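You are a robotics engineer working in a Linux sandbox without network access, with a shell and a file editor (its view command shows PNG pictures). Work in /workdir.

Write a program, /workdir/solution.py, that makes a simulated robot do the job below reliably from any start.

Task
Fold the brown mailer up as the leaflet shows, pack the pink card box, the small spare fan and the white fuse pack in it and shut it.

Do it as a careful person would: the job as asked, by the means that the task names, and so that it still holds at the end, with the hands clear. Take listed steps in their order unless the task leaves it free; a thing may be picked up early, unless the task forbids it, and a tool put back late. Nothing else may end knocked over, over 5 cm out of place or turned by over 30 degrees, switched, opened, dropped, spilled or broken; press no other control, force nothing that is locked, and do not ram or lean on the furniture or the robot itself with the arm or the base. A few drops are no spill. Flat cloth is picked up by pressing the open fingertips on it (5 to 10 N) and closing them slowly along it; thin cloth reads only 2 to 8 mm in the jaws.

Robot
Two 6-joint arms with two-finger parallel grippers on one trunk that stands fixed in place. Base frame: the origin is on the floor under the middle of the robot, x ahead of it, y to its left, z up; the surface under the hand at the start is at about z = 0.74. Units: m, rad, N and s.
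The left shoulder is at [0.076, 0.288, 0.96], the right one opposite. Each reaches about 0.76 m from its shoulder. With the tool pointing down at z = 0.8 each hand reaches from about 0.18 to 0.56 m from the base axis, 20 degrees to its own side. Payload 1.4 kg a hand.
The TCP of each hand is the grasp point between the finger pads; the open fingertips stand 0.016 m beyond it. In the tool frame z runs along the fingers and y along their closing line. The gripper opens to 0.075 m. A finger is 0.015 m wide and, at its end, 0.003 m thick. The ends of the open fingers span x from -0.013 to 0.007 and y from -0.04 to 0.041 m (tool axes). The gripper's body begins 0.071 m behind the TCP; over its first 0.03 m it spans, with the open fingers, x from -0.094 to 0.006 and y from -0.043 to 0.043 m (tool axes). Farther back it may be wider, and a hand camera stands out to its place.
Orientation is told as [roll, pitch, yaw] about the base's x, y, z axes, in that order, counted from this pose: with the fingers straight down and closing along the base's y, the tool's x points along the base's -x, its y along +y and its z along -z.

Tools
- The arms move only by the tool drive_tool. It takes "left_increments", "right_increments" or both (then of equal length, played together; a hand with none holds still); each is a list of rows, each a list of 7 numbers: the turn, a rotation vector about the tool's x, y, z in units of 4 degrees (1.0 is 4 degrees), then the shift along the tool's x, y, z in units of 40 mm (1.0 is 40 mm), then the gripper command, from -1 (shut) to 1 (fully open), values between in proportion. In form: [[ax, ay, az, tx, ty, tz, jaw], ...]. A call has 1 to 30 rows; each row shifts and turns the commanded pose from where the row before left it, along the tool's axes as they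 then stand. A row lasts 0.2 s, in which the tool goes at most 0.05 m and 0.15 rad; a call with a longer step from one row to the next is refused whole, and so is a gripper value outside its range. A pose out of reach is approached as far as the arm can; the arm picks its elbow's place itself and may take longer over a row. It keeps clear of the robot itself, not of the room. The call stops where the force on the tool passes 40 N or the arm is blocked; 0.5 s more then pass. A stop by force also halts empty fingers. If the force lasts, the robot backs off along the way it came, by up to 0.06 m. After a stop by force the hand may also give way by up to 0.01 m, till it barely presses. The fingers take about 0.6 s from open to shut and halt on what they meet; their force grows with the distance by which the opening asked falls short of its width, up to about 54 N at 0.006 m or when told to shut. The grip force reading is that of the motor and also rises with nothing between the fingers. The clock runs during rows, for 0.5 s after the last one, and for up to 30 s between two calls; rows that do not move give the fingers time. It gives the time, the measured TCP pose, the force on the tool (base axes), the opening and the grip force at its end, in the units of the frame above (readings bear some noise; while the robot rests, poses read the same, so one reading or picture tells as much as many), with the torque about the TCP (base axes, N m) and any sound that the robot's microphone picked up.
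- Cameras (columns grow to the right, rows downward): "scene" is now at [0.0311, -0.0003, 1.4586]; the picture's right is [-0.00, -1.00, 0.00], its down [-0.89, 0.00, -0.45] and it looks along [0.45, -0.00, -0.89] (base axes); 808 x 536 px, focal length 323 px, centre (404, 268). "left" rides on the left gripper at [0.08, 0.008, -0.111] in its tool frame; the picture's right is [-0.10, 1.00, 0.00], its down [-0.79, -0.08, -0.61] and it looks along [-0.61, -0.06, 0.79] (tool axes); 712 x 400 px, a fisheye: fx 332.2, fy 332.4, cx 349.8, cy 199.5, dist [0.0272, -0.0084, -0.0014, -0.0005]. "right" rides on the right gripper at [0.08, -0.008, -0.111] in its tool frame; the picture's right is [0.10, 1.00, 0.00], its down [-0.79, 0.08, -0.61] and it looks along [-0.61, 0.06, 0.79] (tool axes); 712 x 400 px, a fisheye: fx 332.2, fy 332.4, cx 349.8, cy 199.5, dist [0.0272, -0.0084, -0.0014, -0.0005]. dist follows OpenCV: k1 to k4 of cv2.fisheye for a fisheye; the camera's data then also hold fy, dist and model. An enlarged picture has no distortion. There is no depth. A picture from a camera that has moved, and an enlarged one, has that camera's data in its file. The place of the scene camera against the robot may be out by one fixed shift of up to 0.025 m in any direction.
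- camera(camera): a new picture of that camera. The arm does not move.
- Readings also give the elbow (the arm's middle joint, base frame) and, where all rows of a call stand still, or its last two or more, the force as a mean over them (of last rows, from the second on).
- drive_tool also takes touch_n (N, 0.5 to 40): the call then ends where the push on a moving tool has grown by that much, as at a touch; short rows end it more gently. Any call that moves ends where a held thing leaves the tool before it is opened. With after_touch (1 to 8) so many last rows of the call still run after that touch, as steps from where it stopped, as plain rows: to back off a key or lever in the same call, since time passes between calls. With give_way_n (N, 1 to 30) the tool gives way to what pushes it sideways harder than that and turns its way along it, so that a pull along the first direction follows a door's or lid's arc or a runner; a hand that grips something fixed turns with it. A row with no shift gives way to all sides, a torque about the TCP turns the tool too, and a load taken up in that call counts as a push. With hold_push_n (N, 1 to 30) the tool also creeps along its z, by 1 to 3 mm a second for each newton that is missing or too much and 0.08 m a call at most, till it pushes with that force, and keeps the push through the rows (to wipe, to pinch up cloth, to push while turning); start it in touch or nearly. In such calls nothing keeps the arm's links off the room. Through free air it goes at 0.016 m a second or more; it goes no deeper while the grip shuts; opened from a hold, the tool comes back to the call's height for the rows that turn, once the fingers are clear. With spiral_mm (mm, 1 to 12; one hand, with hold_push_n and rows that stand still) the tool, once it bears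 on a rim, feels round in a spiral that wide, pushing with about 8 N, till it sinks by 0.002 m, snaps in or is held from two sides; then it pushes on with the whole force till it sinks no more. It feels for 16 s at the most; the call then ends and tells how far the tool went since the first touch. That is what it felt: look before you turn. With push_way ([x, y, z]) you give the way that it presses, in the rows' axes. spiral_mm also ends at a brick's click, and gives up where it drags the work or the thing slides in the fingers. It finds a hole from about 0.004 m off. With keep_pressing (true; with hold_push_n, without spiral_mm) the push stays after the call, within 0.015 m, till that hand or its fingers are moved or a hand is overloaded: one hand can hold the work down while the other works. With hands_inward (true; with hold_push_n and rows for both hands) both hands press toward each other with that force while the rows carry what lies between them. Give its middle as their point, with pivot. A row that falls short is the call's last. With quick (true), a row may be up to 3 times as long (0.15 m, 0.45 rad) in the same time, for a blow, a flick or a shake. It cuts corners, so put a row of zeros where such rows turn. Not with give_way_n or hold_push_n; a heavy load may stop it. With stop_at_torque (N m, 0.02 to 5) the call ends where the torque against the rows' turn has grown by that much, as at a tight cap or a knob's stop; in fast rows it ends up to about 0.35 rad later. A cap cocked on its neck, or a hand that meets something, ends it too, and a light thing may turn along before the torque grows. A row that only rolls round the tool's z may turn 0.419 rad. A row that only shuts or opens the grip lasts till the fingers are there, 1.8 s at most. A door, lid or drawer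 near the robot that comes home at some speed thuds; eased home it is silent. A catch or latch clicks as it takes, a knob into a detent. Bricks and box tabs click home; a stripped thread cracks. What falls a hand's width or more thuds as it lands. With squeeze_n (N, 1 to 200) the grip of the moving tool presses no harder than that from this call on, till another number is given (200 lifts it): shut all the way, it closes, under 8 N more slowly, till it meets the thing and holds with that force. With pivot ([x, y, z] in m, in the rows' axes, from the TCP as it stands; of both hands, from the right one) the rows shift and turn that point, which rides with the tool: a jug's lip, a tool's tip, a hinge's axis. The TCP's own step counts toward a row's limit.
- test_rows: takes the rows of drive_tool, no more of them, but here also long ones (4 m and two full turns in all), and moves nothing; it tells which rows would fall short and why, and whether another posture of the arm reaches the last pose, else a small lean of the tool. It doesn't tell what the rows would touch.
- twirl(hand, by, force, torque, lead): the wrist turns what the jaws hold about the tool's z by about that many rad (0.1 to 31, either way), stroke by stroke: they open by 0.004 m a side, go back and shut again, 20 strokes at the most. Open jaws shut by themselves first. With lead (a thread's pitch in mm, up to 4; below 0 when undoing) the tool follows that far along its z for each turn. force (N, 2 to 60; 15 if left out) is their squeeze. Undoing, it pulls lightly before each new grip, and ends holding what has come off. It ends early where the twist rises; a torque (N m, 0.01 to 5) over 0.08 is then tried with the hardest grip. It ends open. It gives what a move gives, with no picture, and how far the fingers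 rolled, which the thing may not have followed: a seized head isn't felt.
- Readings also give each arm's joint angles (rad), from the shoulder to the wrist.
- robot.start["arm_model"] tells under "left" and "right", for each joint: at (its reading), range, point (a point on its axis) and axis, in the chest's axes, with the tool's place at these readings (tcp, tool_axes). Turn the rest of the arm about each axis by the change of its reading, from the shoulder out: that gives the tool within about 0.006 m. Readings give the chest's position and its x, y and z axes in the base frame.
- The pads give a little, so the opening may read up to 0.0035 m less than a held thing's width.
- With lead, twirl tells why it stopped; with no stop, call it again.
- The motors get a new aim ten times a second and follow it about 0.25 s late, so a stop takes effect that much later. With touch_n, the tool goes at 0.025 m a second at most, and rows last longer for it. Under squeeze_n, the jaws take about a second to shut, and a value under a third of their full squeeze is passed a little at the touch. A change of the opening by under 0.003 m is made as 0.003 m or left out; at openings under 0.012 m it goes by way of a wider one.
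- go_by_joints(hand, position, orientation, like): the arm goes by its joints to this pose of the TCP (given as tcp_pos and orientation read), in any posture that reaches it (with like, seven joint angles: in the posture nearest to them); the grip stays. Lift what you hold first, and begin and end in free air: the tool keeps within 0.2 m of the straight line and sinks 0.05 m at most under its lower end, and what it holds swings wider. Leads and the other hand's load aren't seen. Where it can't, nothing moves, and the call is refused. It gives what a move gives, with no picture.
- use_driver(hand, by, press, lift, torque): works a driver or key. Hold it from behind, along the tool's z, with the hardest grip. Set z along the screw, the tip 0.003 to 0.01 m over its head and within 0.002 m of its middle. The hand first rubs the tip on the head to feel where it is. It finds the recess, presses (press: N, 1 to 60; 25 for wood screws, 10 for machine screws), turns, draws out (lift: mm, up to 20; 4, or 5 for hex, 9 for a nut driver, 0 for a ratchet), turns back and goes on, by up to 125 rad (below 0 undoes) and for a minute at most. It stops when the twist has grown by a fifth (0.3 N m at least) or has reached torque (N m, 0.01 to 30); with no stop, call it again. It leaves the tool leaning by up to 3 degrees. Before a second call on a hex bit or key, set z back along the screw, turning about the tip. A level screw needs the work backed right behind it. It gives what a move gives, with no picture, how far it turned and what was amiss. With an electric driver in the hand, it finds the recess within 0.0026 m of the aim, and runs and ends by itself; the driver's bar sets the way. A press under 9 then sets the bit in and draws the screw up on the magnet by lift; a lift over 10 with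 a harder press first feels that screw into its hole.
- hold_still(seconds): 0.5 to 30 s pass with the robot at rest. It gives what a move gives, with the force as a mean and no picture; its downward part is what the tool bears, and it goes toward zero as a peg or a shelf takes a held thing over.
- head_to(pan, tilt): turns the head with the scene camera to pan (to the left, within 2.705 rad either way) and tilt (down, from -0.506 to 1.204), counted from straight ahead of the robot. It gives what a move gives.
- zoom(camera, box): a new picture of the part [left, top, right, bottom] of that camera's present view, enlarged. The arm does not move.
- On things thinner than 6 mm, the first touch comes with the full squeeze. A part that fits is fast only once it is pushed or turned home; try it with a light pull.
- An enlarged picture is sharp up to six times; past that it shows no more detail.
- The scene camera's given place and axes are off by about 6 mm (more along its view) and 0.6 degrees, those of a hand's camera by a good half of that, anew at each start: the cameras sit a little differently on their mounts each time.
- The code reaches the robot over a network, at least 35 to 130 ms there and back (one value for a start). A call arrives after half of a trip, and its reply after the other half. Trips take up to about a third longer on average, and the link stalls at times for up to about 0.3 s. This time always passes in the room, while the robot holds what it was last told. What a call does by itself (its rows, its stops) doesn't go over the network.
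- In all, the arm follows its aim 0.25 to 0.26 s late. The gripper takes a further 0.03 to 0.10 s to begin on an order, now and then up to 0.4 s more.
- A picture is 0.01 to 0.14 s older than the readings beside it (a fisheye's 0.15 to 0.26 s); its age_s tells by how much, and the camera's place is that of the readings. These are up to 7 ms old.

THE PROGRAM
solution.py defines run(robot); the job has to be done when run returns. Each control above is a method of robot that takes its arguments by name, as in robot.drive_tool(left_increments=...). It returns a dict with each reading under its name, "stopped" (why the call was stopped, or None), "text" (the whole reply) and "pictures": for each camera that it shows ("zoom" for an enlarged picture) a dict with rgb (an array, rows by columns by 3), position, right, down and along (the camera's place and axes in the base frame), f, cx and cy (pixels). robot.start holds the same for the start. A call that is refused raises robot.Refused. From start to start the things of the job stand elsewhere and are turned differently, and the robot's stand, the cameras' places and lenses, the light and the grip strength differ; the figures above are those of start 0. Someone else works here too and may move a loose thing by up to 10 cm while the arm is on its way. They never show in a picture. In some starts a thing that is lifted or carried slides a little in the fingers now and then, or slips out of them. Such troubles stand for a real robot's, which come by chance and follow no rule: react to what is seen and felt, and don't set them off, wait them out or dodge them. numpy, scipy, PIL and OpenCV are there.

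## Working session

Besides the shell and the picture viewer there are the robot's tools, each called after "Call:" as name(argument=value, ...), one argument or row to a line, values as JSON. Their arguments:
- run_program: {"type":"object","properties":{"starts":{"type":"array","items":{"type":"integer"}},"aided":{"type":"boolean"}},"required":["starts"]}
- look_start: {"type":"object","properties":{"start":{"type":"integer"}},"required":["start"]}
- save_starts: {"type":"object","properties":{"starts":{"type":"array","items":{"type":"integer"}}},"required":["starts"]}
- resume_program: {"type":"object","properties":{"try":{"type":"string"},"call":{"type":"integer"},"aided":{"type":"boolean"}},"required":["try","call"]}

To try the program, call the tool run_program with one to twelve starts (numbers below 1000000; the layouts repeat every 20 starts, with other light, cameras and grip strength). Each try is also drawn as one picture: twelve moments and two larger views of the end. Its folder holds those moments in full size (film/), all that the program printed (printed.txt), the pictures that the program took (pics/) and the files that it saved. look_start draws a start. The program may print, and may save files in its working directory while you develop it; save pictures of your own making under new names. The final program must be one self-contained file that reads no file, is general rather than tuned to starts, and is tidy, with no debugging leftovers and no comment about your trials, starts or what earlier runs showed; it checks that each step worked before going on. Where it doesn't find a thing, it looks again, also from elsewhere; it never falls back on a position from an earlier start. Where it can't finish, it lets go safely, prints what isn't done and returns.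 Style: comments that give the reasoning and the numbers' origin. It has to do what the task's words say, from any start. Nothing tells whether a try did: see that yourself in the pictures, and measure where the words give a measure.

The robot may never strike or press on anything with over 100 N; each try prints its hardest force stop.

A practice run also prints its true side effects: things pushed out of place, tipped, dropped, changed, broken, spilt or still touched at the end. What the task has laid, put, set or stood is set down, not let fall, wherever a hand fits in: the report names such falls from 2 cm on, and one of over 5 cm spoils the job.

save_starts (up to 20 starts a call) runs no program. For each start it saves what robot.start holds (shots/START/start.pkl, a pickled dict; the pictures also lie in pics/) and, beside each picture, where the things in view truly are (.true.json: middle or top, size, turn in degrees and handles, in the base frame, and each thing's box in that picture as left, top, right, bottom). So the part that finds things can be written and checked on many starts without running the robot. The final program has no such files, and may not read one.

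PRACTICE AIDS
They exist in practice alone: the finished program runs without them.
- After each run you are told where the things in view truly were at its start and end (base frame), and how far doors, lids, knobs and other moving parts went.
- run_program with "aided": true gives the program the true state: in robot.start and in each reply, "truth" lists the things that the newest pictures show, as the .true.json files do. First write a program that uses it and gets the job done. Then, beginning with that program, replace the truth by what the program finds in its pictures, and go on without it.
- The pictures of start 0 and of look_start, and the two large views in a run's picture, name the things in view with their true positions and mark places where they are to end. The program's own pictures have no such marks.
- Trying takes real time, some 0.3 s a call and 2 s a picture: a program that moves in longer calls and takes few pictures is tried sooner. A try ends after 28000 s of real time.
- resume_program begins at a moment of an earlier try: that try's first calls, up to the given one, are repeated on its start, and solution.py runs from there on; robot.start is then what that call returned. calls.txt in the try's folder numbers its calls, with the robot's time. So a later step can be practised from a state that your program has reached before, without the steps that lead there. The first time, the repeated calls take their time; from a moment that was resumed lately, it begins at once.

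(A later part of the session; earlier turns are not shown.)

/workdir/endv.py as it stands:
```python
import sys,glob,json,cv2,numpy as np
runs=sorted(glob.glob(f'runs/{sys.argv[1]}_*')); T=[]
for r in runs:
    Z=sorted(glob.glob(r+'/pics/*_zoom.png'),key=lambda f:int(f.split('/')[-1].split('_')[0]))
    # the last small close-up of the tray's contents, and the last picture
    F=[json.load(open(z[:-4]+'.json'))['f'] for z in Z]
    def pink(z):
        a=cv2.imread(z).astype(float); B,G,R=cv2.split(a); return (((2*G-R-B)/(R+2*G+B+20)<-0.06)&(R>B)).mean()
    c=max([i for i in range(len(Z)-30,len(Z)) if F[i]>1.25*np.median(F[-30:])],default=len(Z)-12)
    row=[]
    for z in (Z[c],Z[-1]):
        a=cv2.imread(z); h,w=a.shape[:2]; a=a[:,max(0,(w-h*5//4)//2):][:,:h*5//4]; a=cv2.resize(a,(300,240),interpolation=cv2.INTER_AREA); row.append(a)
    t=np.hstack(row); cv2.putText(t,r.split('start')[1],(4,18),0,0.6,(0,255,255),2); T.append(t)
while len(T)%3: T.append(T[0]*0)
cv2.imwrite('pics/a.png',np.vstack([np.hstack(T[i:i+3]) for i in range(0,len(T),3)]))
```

View /workdir/pics/a.png

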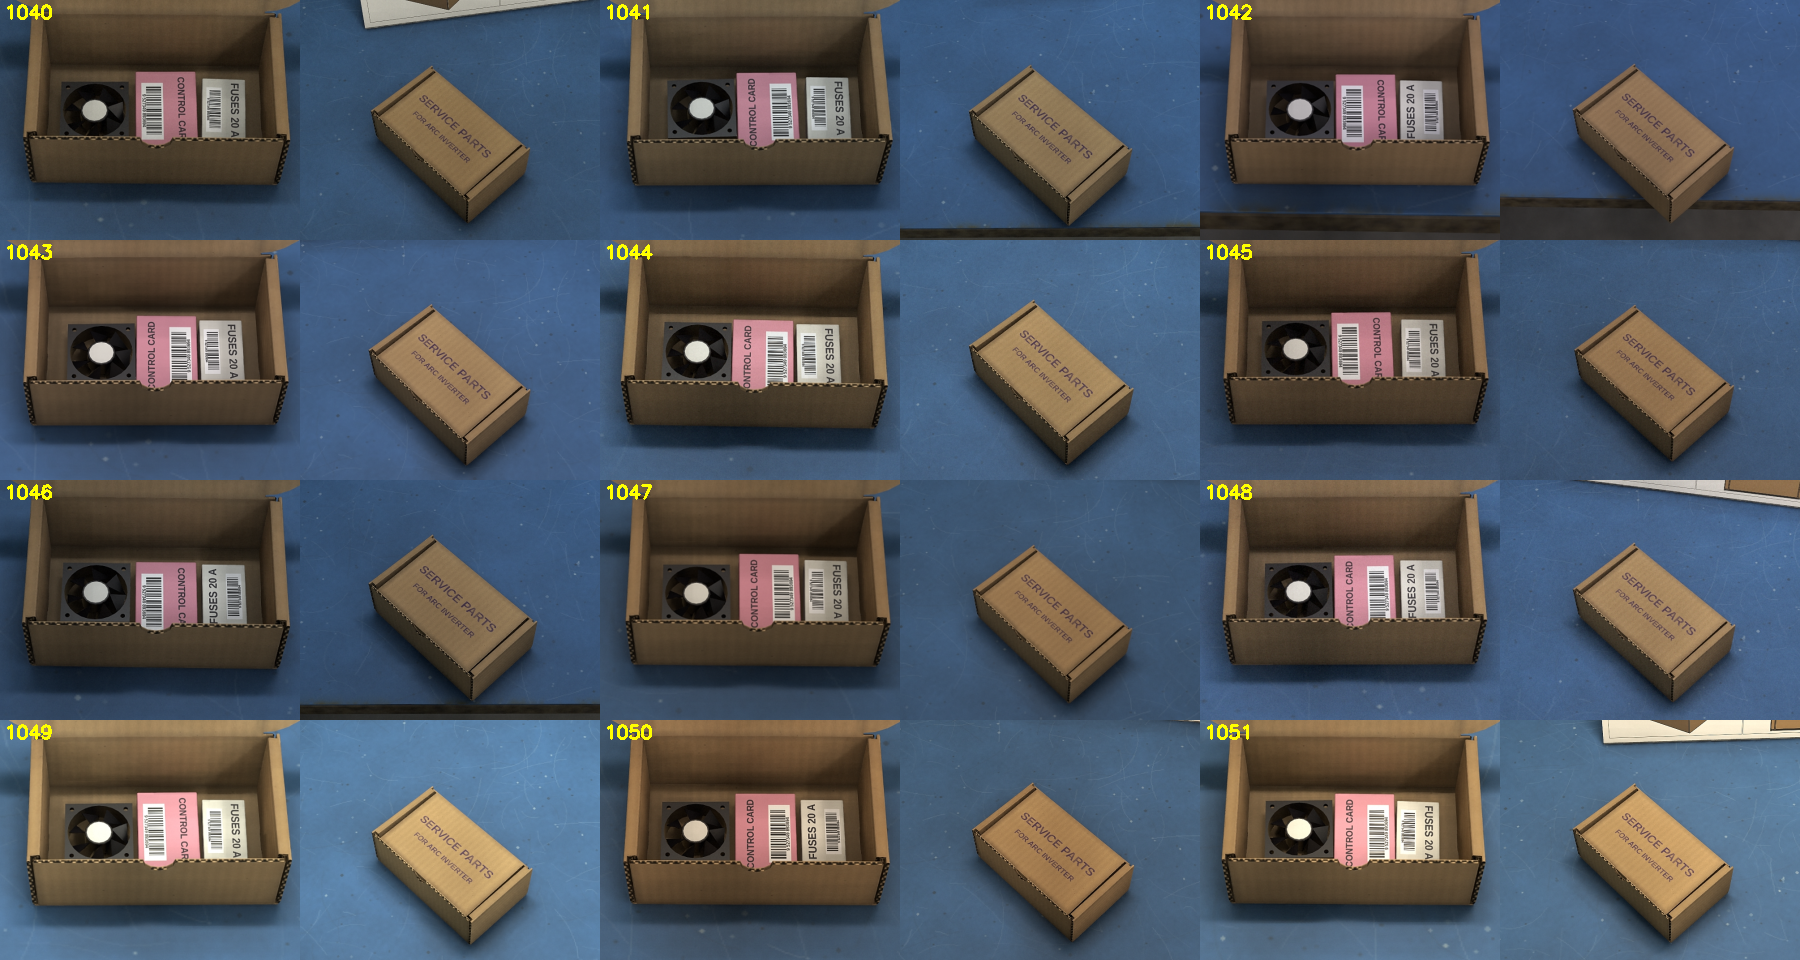

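Call:
run_program(
  starts=[1052,1053,1054,1055,1056,1057,1058,1059],
  aided=false,
)

```text
start 1052: the program ran to its end; ended at 1501 s after 542 calls; force stops 0; side effects: none; picture: runs/105_start1052/film.png
truly, at the start (base frame, m): brown mailer middle [0.495, -0.156, 0.741], turned 31.0 degrees; pink card box middle [0.505, -0.424, 0.748], turned 88.0 degrees; brown mailer inside top [0.493, -0.153, 0.743], turned 31.0 degrees; small spare fan middle [0.351, 0.165, 0.748], turned -77.0 degrees; white fuse pack middle [0.404, -0.495, 0.748], turned 62.0 degrees; brown mailer left lid wing middle [0.324, -0.068, 0.741], turned to 0.0 degrees (shut 90.0, open 0.0); brown mailer tuck flap middle [0.369, 0.051, 0.741], turned to -0.0 degrees (shut 90.0, open 0.0); brown mailer lid middle [0.41, -0.016, 0.741], turned to -0.0 degrees (shut 90.0, open 0.0); brown mailer left back ear middle [0.361, -0.142, 0.741], turned to 0.0 degrees (shut 90.0, open 0.0); brown mailer back wall middle [0.452, -0.085, 0.741], turned to -0.0 degrees (shut 90.0, open 0.0); brown mailer right lid wing middle [0.495, 0.036, 0.741], turned to 0.0 degrees (shut 90.0, open 0.0); brown mailer left outer wall middle [0.392, -0.218, 0.741], turned to -0.0 degrees (shut 90.0, open 0.0); brown mailer left wall top middle [0.363, -0.237, 0.741], turned to -0.0 degrees (shut 90.0, open 0.0); brown mailer left inner wall middle [0.334, -0.254, 0.741], turned to -0.0 degrees (shut 90.0, open 0.0); brown mailer right back ear middle [0.545, -0.031, 0.741], turned to 0.0 degrees (shut 90.0, open 0.0); brown mailer left front ear middle [0.445, -0.282, 0.741], turned to -0.0 degrees (shut 90.0, open 0.0)
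truly, at the end (base frame, m): brown mailer middle [0.454, 0.001, 0.741], turned -135.0 degrees; pink card box middle [0.445, -0.001, 0.751], turned 136.0 degrees; small spare fan middle [0.483, 0.033, 0.751], turned 46.0 degrees
truly, parts that move: brown mailer left lid wing turns from 90 (shut) to 0 (open) degrees: 0 at the start, 0 to 145.5 on the way, 89.1 at the end; brown mailer tuck flap turns from 90 (shut) to 0 (open) degrees: -0 at the start, -0 to 123.6 on the way, 88.1 at the end; brown mailer lid turns from 90 (shut) to 0 (open) degrees: -0 at the start, -58.9 to 91.5 on the way, 91.5 at the end; brown mailer left back ear turns from 90 (shut) to 0 (open) degrees: 0 at the start, -65.8 to 147.3 on the way, 89.5 at the end; brown mailer back wall turns from 90 (shut) to 0 (open) degrees: -0 at the start, -0 to 148.2 on the way, 91.2 at the end; brown mailer right lid wing turns from 90 (shut) to 0 (open) degrees: 0 at the start, 0 to 147.6 on the way, 89.1 at the end; brown mailer left outer wall turns from 90 (shut) to 0 (open) degrees: -0 at the start, -0 to 90.4 on the way, 89.6 at the end; brown mailer left wall top turns from 90 (shut) to 0 (open) degrees: -0 at the start, -0 to 99 on the way, 82.3 at the end

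start 1053: the program ran to its end; ended at 1384 s after 500 calls; force stops 0; side effects: none; picture: runs/105_start1053/film.png
truly, at the start (base frame, m): brown mailer middle [0.462, 0.12, 0.741], turned -54.0 degrees; pink card box middle [0.534, -0.304, 0.748], turned -148.0 degrees; brown mailer inside top [0.465, 0.123, 0.743], turned -54.0 degrees; small spare fan middle [0.424, 0.35, 0.748], turned 7.0 degrees; white fuse pack middle [0.563, -0.18, 0.748], turned 31.0 degrees; brown mailer left front ear middle [0.333, 0.16, 0.741], turned to -0.0 degrees (shut 90.0, open 0.0); brown mailer left outer wall middle [0.391, 0.218, 0.741], turned to -0.0 degrees (shut 90.0, open 0.0); brown mailer left wall top middle [0.371, 0.246, 0.741], turned to -0.0 degrees (shut 90.0, open 0.0); brown mailer left inner wall middle [0.351, 0.273, 0.741], turned to -0.0 degrees (shut 90.0, open 0.0); brown mailer front wall middle [0.395, 0.072, 0.741], turned to 0.0 degrees (shut 90.0, open 0.0); brown mailer left back ear middle [0.465, 0.255, 0.741], turned to 0.0 degrees (shut 90.0, open 0.0); brown mailer right front ear middle [0.459, -0.014, 0.741], turned to -0.0 degrees (shut 90.0, open 0.0); brown mailer back wall middle [0.529, 0.169, 0.741], turned to -0.0 degrees (shut 90.0, open 0.0); brown mailer left lid wing middle [0.536, 0.298, 0.741], turned to 0.0 degrees (shut 90.0, open 0.0); brown mailer right outer wall middle [0.532, 0.023, 0.741], turned to -0.0 degrees (shut 90.0, open 0.0); brown mailer lid middle [0.595, 0.217, 0.741], turned to -0.0 degrees (shut 90.0, open 0.0)
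truly, at the end (base frame, m): brown mailer middle [0.448, 0.01, 0.741], turned -138.0 degrees; small spare fan middle [0.477, 0.036, 0.751], turned 133.0 degrees
truly, parts that move: brown mailer left front ear turns from 90 (shut) to 0 (open) degrees: -0 at the start, -7.9 to 157.3 on the way, 89.5 at the end; brown mailer left outer wall turns from 90 (shut) to 0 (open) degrees: -0 at the start, -0 to 90.4 on the way, 89.6 at the end; brown mailer left wall top turns from 90 (shut) to 0 (open) degrees: -0 at the start, -0 to 99.3 on the way, 82.3 at the end; brown mailer left inner wall turns from 90 (shut) to 0 (open) degrees: -0 at the start, -0 to 110.2 on the way, 96.9 at the end; brown mailer front wall turns from 90 (shut) to 0 (open) degrees: 0 at the start, 0 to 138.7 on the way, 89.2 at the end; brown mailer left back ear turns from 90 (shut) to 0 (open) degrees: 0 at the start, -53 to 149.2 on the way, 89.4 at the end; brown mailer right front ear turns from 90 (shut) to 0 (open) degrees: -0 at the start, -7.9 to 154.6 on the way, 89.5 at the end; brown mailer back wall turns from 90 (shut) to 0 (open) degrees: -0 at the start, -0 to 147.4 on the way, 91.2 at the end

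start 1054: the program ran to its end; ended at 1360 s after 492 calls; force stops 0; side effects: none; picture: runs/105_start1054/film.png
truly, at the start (base frame, m): brown mailer middle [0.473, 0.036, 0.741], turned -71.0 degrees; pink card box middle [0.447, -0.193, 0.748], turned -81.0 degrees; brown mailer inside top [0.477, 0.037, 0.743], turned -71.0 degrees; small spare fan middle [0.485, 0.354, 0.748], turned 115.0 degrees; white fuse pack middle [0.53, -0.262, 0.748], turned -170.0 degrees; brown mailer left front ear middle [0.361, 0.11, 0.741], turned to -0.0 degrees (shut 90.0, open 0.0); brown mailer left wall top middle [0.422, 0.182, 0.741], turned to -0.0 degrees (shut 90.0, open 0.0); brown mailer left outer wall middle [0.433, 0.149, 0.741], turned to -0.0 degrees (shut 90.0, open 0.0); brown mailer left inner wall middle [0.41, 0.214, 0.741], turned to -0.0 degrees (shut 90.0, open 0.0); brown mailer front wall middle [0.395, 0.008, 0.741], turned to 0.0 degrees (shut 90.0, open 0.0); brown mailer left back ear middle [0.514, 0.165, 0.741], turned to 0.0 degrees (shut 90.0, open 0.0); brown mailer back wall middle [0.552, 0.064, 0.741], turned to -0.0 degrees (shut 90.0, open 0.0); brown mailer right front ear middle [0.432, -0.093, 0.741], turned to -0.0 degrees (shut 90.0, open 0.0); brown mailer left lid wing middle [0.595, 0.185, 0.741], turned to 0.0 degrees (shut 90.0, open 0.0); brown mailer right outer wall middle [0.513, -0.077, 0.741], turned to -0.0 degrees (shut 90.0, open 0.0); brown mailer lid middle [0.628, 0.091, 0.741], turned to -0.0 degrees (shut 90.0, open 0.0)
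truly, at the end (base frame, m): small spare fan middle [0.486, 0.034, 0.751], turned -136.0 degrees
truly, parts that move: brown mailer left front ear turns from 90 (shut) to 0 (open) degrees: -0 at the start, -6.7 to 154.3 on the way, 89.5 at the end; brown mailer left wall top turns from 90 (shut) to 0 (open) degrees: -0 at the start, -0 to 99.3 on the way, 81.1 at the end; brown mailer left outer wall turns from 90 (shut) to 0 (open) degrees: -0 at the start, -0 to 90.4 on the way, 89.6 at the end; brown mailer left inner wall turns from 90 (shut) to 0 (open) degrees: -0 at the start, -0 to 110 on the way, 98.2 at the end; brown mailer front wall turns from 90 (shut) to 0 (open) degrees: 0 at the start, 0 to 138.2 on the way, 89.2 at the end; brown mailer left back ear turns from 90 (shut) to 0 (open) degrees: 0 at the start, -28.8 to 142.4 on the way, 89.4 at the end; brown mailer back wall turns from 90 (shut) to 0 (open) degrees: -0 at the start, -0 to 148.5 on the way, 91.2 at the end; brown mailer right front ear turns from 90 (shut) to 0 (open) degrees: -0 at the start, -6.7 to 159.5 on the way, 89.5 at the end

start 1055: the program ran to its end; ended at 1610 s after 569 calls; force stops 0; side effects: none; picture: runs/105_start1055/film.png
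truly, at the start (base frame, m): brown mailer middle [0.503, -0.023, 0.741], turned 105.0 degrees; pink card box middle [0.444, -0.353, 0.748], turned -113.0 degrees; brown mailer inside top [0.5, -0.024, 0.743], turned 105.0 degrees; small spare fan middle [0.427, 0.279, 0.748], turned 68.0 degrees; white fuse pack middle [0.409, -0.243, 0.748], turned -173.0 degrees; brown mailer left lid wing middle [0.371, -0.163, 0.741], turned to 0.0 degrees (shut 90.0, open 0.0); brown mailer right lid wing middle [0.319, 0.03, 0.741], turned to 0.0 degrees (shut 90.0, open 0.0); brown mailer right back ear middle [0.396, 0.059, 0.741], turned to 0.0 degrees (shut 90.0, open 0.0); brown mailer left back ear middle [0.453, -0.148, 0.741], turned to 0.0 degrees (shut 90.0, open 0.0); brown mailer lid middle [0.345, -0.067, 0.741], turned to -0.0 degrees (shut 90.0, open 0.0); brown mailer right wall top middle [0.463, 0.126, 0.741], turned to -0.0 degrees (shut 90.0, open 0.0); brown mailer right outer wall middle [0.472, 0.093, 0.741], turned to -0.0 degrees (shut 90.0, open 0.0); brown mailer right inner wall middle [0.454, 0.159, 0.741], turned to -0.0 degrees (shut 90.0, open 0.0); brown mailer back wall middle [0.423, -0.045, 0.741], turned to -0.0 degrees (shut 90.0, open 0.0); brown mailer tuck flap middle [0.27, -0.087, 0.741], turned to -0.0 degrees (shut 90.0, open 0.0); brown mailer left outer wall middle [0.535, -0.139, 0.741], turned to -0.0 degrees (shut 90.0, open 0.0)
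truly, at the end (base frame, m): small spare fan middle [0.477, 0.043, 0.751], turned 136.0 degrees
truly, parts that move: brown mailer left lid wing turns from 90 (shut) to 0 (open) degrees: 0 at the start, 0 to 152.1 on the way, 89.1 at the end; brown mailer right lid wing turns from 90 (shut) to 0 (open) degrees: 0 at the start, -0.4 to 150.5 on the way, 89.1 at the end; brown mailer right back ear turns from 90 (shut) to 0 (open) degrees: 0 at the start, -23 to 141.1 on the way, 89.5 at the end; brown mailer left back ear turns from 90 (shut) to 0 (open) degrees: 0 at the start, -23 to 149.2 on the way, 89.4 at the end; brown mailer lid turns from 90 (shut) to 0 (open) degrees: -0 at the start, -45.6 to 91.5 on the way, 91.5 at the end; brown mailer right wall top turns from 90 (shut) to 0 (open) degrees: -0 at the start, -0 to 89.2 on the way, 78.2 at the end; brown mailer right outer wall turns from 90 (shut) to 0 (open) degrees: -0 at the start, -0.2 to 90.5 on the way, 89.7 at the end; brown mailer right inner wall turns from 90 (shut) to 0 (open) degrees: -0 at the start, -0 to 111.8 on the way, 101.1 at the end

start 1056: the program ran to its end; ended at 1346 s after 484 calls; force stops 0; side effects: none; picture: runs/105_start1056/film.png
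truly, at the start (base frame, m): brown mailer middle [0.477, 0.015, 0.741], turned -111.0 degrees; pink card box middle [0.579, -0.493, 0.748], turned -32.0 degrees; brown mailer inside top [0.481, 0.014, 0.743], turned -111.0 degrees; small spare fan middle [0.49, 0.289, 0.748], turned -99.0 degrees; white fuse pack middle [0.424, -0.379, 0.748], turned -107.0 degrees; brown mailer right inner wall middle [0.408, -0.16, 0.741], turned to -0.0 degrees (shut 90.0, open 0.0); brown mailer front wall middle [0.4, 0.046, 0.741], turned to 0.0 degrees (shut 90.0, open 0.0); brown mailer right wall top middle [0.42, -0.129, 0.741], turned to -0.0 degrees (shut 90.0, open 0.0); brown mailer right outer wall middle [0.433, -0.096, 0.741], turned to -0.0 degrees (shut 90.0, open 0.0); brown mailer left front ear middle [0.44, 0.145, 0.741], turned to -0.0 degrees (shut 90.0, open 0.0); brown mailer right front ear middle [0.362, -0.055, 0.741], turned to -0.0 degrees (shut 90.0, open 0.0); brown mailer right back ear middle [0.513, -0.115, 0.741], turned to 0.0 degrees (shut 90.0, open 0.0); brown mailer left outer wall middle [0.521, 0.127, 0.741], turned to -0.0 degrees (shut 90.0, open 0.0); brown mailer left wall top middle [0.534, 0.159, 0.741], turned to -0.0 degrees (shut 90.0, open 0.0); brown mailer left inner wall middle [0.546, 0.191, 0.741], turned to -0.0 degrees (shut 90.0, open 0.0); brown mailer right lid wing middle [0.593, -0.138, 0.741], turned to 0.0 degrees (shut 90.0, open 0.0)
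truly, at the end (base frame, m): brown mailer middle [0.464, 0.016, 0.741], turned -135.0 degrees; pink card box middle [0.458, 0.012, 0.751], turned -45.0 degrees; small spare fan middle [0.493, 0.044, 0.751], turned -45.0 degrees
truly, parts that move: brown mailer right inner wall turns from 90 (shut) to 0 (open) degrees: -0 at the start, -0 to 111.5 on the way, 98.8 at the end; brown mailer front wall turns from 90 (shut) to 0 (open) degrees: 0 at the start, 0 to 138.3 on the way, 89.2 at the end; brown mailer right wall top turns from 90 (shut) to 0 (open) degrees: -0 at the start, -0 to 97.4 on the way, 80.4 at the end; brown mailer right outer wall turns from 90 (shut) to 0 (open) degrees: -0 at the start, -0 to 90.4 on the way, 89.6 at the end; brown mailer left front ear turns from 90 (shut) to 0 (open) degrees: -0 at the start, -7 to 156.8 on the way, 89.5 at the end; brown mailer right front ear turns from 90 (shut) to 0 (open) degrees: -0 at the start, -7 to 153.2 on the way, 89.5 at the end; brown mailer right back ear turns from 90 (shut) to 0 (open) degrees: 0 at the start, -27.8 to 145.6 on the way, 89.4 at the end; brown mailer left outer wall turns from 90 (shut) to 0 (open) degrees: -0 at the start, -0 to 90.4 on the way, 89.6 at the end

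start 1057: the program ran to its end; ended at 1455 s after 524 calls; force stops 0; side effects: none; picture: runs/105_start1057/film.png
truly, at the start (base frame, m): brown mailer middle [0.467, 0.0, 0.741], turned -180.0 degrees; pink card box middle [0.389, -0.376, 0.748], turned -175.0 degrees; brown mailer inside top [0.467, -0.004, 0.743], turned -180.0 degrees; small spare fan middle [0.363, 0.191, 0.748], turned 70.0 degrees; white fuse pack middle [0.623, -0.276, 0.748], turned -121.0 degrees; brown mailer right front ear middle [0.359, 0.082, 0.741], turned to -0.0 degrees (shut 90.0, open 0.0); brown mailer right wall top middle [0.312, 0.0, 0.741], turned to -0.0 degrees (shut 90.0, open 0.0); brown mailer right inner wall middle [0.278, 0.0, 0.741], turned to -0.0 degrees (shut 90.0, open 0.0); brown mailer right outer wall middle [0.347, 0.0, 0.741], turned to -0.0 degrees (shut 90.0, open 0.0); brown mailer right lid wing middle [0.368, -0.164, 0.741], turned to 0.0 degrees (shut 90.0, open 0.0); brown mailer front wall middle [0.467, 0.083, 0.741], turned to 0.0 degrees (shut 90.0, open 0.0); brown mailer right back ear middle [0.36, -0.082, 0.741], turned to 0.0 degrees (shut 90.0, open 0.0); brown mailer lid middle [0.468, -0.164, 0.741], turned to -0.0 degrees (shut 90.0, open 0.0); brown mailer back wall middle [0.467, -0.083, 0.741], turned to -0.0 degrees (shut 90.0, open 0.0); brown mailer tuck flap middle [0.468, -0.242, 0.741], turned to -0.0 degrees (shut 90.0, open 0.0); brown mailer left front ear middle [0.574, 0.082, 0.741], turned to -0.0 degrees (shut 90.0, open 0.0)
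truly, at the end (base frame, m): brown mailer middle [0.443, 0.012, 0.741], turned -136.0 degrees; small spare fan middle [0.471, 0.043, 0.751], turned 134.0 degrees
truly, parts that move: brown mailer right front ear turns from 90 (shut) to 0 (open) degrees: -0 at the start, -6.2 to 162.8 on the way, 89.5 at the end; brown mailer right wall top turns from 90 (shut) to 0 (open) degrees: -0 at the start, -0 to 92.5 on the way, 78.9 at the end; brown mailer right inner wall turns from 90 (shut) to 0 (open) degrees: -0 at the start, -0 to 111.6 on the way, 100.3 at the end; brown mailer right outer wall turns from 90 (shut) to 0 (open) degrees: -0 at the start, -0 to 90.5 on the way, 89.7 at the end; brown mailer right lid wing turns from 90 (shut) to 0 (open) degrees: 0 at the start, 0 to 151 on the way, 89.1 at the end; brown mailer front wall turns from 90 (shut) to 0 (open) degrees: 0 at the start, -0.1 to 137.9 on the way, 89.2 at the end; brown mailer right back ear turns from 90 (shut) to 0 (open) degrees: 0 at the start, -27.8 to 142.9 on the way, 89.5 at the end; brown mailer lid turns from 90 (shut) to 0 (open) degrees: -0 at the start, -47.6 to 91.5 on the way, 91.4 at the end

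start 1058: the program ran to its end; ended at 1539 s after 551 calls; force stops 0; side effects: none; picture: runs/105_start1058/film.png
truly, at the start (base frame, m): brown mailer middle [0.443, -0.079, 0.741], turned -79.0 degrees; pink card box middle [0.512, -0.384, 0.748], turned 74.0 degrees; brown mailer inside top [0.447, -0.078, 0.743], turned -79.0 degrees; small spare fan middle [0.504, 0.238, 0.748], turned 119.0 degrees; white fuse pack middle [0.614, -0.256, 0.748], turned 56.0 degrees; brown mailer left front ear middle [0.343, 0.012, 0.741], turned to -0.0 degrees (shut 90.0, open 0.0); brown mailer left wall top middle [0.415, 0.073, 0.741], turned to -0.0 degrees (shut 90.0, open 0.0); brown mailer left outer wall middle [0.421, 0.039, 0.741], turned to -0.0 degrees (shut 90.0, open 0.0); brown mailer left inner wall middle [0.409, 0.106, 0.741], turned to -0.0 degrees (shut 90.0, open 0.0); brown mailer front wall middle [0.362, -0.094, 0.741], turned to 0.0 degrees (shut 90.0, open 0.0); brown mailer right front ear middle [0.383, -0.2, 0.741], turned to -0.0 degrees (shut 90.0, open 0.0); brown mailer right outer wall middle [0.465, -0.197, 0.741], turned to -0.0 degrees (shut 90.0, open 0.0); brown mailer left back ear middle [0.504, 0.042, 0.741], turned to 0.0 degrees (shut 90.0, open 0.0); brown mailer right wall top middle [0.472, -0.231, 0.741], turned to -0.0 degrees (shut 90.0, open 0.0); brown mailer right inner wall middle [0.478, -0.265, 0.741], turned to -0.0 degrees (shut 90.0, open 0.0); brown mailer back wall middle [0.525, -0.064, 0.741], turned to -0.0 degrees (shut 90.0, open 0.0)
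truly, at the end (base frame, m): small spare fan middle [0.484, 0.033, 0.751], turned -136.0 degrees
truly, parts that move: brown mailer left front ear turns from 90 (shut) to 0 (open) degrees: -0 at the start, -5.7 to 154.3 on the way, 89.5 at the end; brown mailer left wall top turns from 90 (shut) to 0 (open) degrees: -0 at the start, -0 to 99.3 on the way, 81.7 at the end; brown mailer left outer wall turns from 90 (shut) to 0 (open) degrees: -0 at the start, -0 to 90.4 on the way, 89.6 at the end; brown mailer left inner wall turns from 90 (shut) to 0 (open) degrees: -0 at the start, -0 to 111 on the way, 97.6 at the end; brown mailer front wall turns from 90 (shut) to 0 (open) degrees: 0 at the start, -0.9 to 137.6 on the way, 89.2 at the end; brown mailer right front ear turns from 90 (shut) to 0 (open) degrees: -0 at the start, -5.7 to 156.3 on the way, 89.5 at the end; brown mailer right outer wall turns from 90 (shut) to 0 (open) degrees: -0 at the start, -0 to 90.4 on the way, 89.6 at the end; brown mailer left back ear turns from 90 (shut) to 0 (open) degrees: 0 at the start, -45 to 142.2 on the way, 89.4 at the end

start 1059: the program ran to its end; ended at 1381 s after 494 calls; force stops 0; side effects: none; picture: runs/105_start1059/film.png
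truly, at the start (base frame, m): brown mailer middle [0.425, 0.045, 0.741], turned -94.0 degrees; pink card box middle [0.346, -0.231, 0.748], turned 136.0 degrees; brown mailer inside top [0.429, 0.045, 0.743], turned -94.0 degrees; small spare fan middle [0.514, 0.412, 0.748], turned -67.0 degrees; white fuse pack middle [0.506, -0.248, 0.748], turned 169.0 degrees; brown mailer left front ear middle [0.35, 0.158, 0.741], turned to -0.0 degrees (shut 90.0, open 0.0); brown mailer left outer wall middle [0.433, 0.165, 0.741], turned to -0.0 degrees (shut 90.0, open 0.0); brown mailer left wall top middle [0.435, 0.199, 0.741], turned to -0.0 degrees (shut 90.0, open 0.0); brown mailer left inner wall middle [0.437, 0.233, 0.741], turned to -0.0 degrees (shut 90.0, open 0.0); brown mailer front wall middle [0.342, 0.05, 0.741], turned to 0.0 degrees (shut 90.0, open 0.0); brown mailer left back ear middle [0.513, 0.147, 0.741], turned to 0.0 degrees (shut 90.0, open 0.0); brown mailer right front ear middle [0.337, -0.057, 0.741], turned to -0.0 degrees (shut 90.0, open 0.0); brown mailer right inner wall middle [0.413, -0.143, 0.741], turned to -0.0 degrees (shut 90.0, open 0.0); brown mailer right wall top middle [0.415, -0.11, 0.741], turned to -0.0 degrees (shut 90.0, open 0.0); brown mailer back wall middle [0.508, 0.04, 0.741], turned to -0.0 degrees (shut 90.0, open 0.0); brown mailer right outer wall middle [0.417, -0.075, 0.741], turned to -0.0 degrees (shut 90.0, open 0.0)
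truly, at the end (base frame, m): small spare fan middle [0.482, 0.04, 0.751], turned 45.0 degrees
truly, parts that move: brown mailer left front ear turns from 90 (shut) to 0 (open) degrees: -0 at the start, -6.7 to 156 on the way, 89.5 at the end; brown mailer left outer wall turns from 90 (shut) to 0 (open) degrees: -0 at the start, -0 to 90.4 on the way, 89.6 at the end; brown mailer left wall top turns from 90 (shut) to 0 (open) degrees: -0 at the start, -0 to 99.4 on the way, 80.7 at the end; brown mailer left inner wall turns from 90 (shut) to 0 (open) degrees: -0 at the start, -0 to 111.4 on the way, 98.6 at the end; brown mailer front wall turns from 90 (shut) to 0 (open) degrees: 0 at the start, 0 to 138.2 on the way, 89.2 at the end; brown mailer left back ear turns from 90 (shut) to 0 (open) degrees: 0 at the start, -47.2 to 146.8 on the way, 89.4 at the end; brown mailer right front ear turns from 90 (shut) to 0 (open) degrees: -0 at the start, -6.7 to 157.5 on the way, 89.5 at the end; brown mailer right inner wall turns from 90 (shut) to 0 (open) degrees: -0 at the start, -0 to 110.5 on the way, 99.4 at the end
```

```bash
cd /workdir; python3 endv.py 105; cat runs/105_*/printed.txt | wc -c; cmp solution.py old/final_104.py && cmp solution.py runs/105_start1059/solution.py && echo same; grep -n "open(\|truth\|imwrite\|pickle" solution.py
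```

```text
0
same
```

View /workdir/pics/a.png

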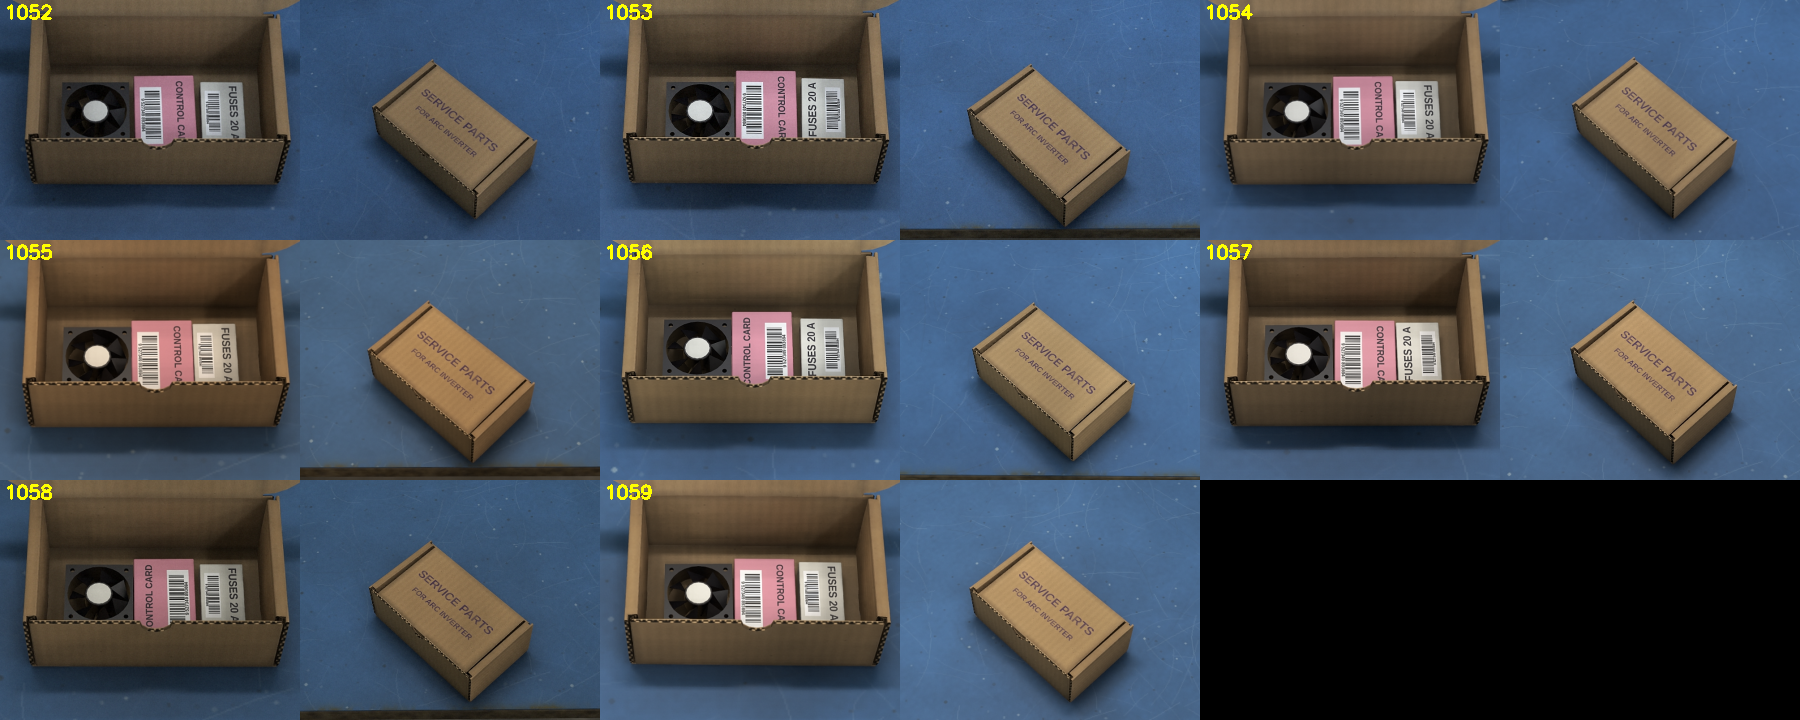

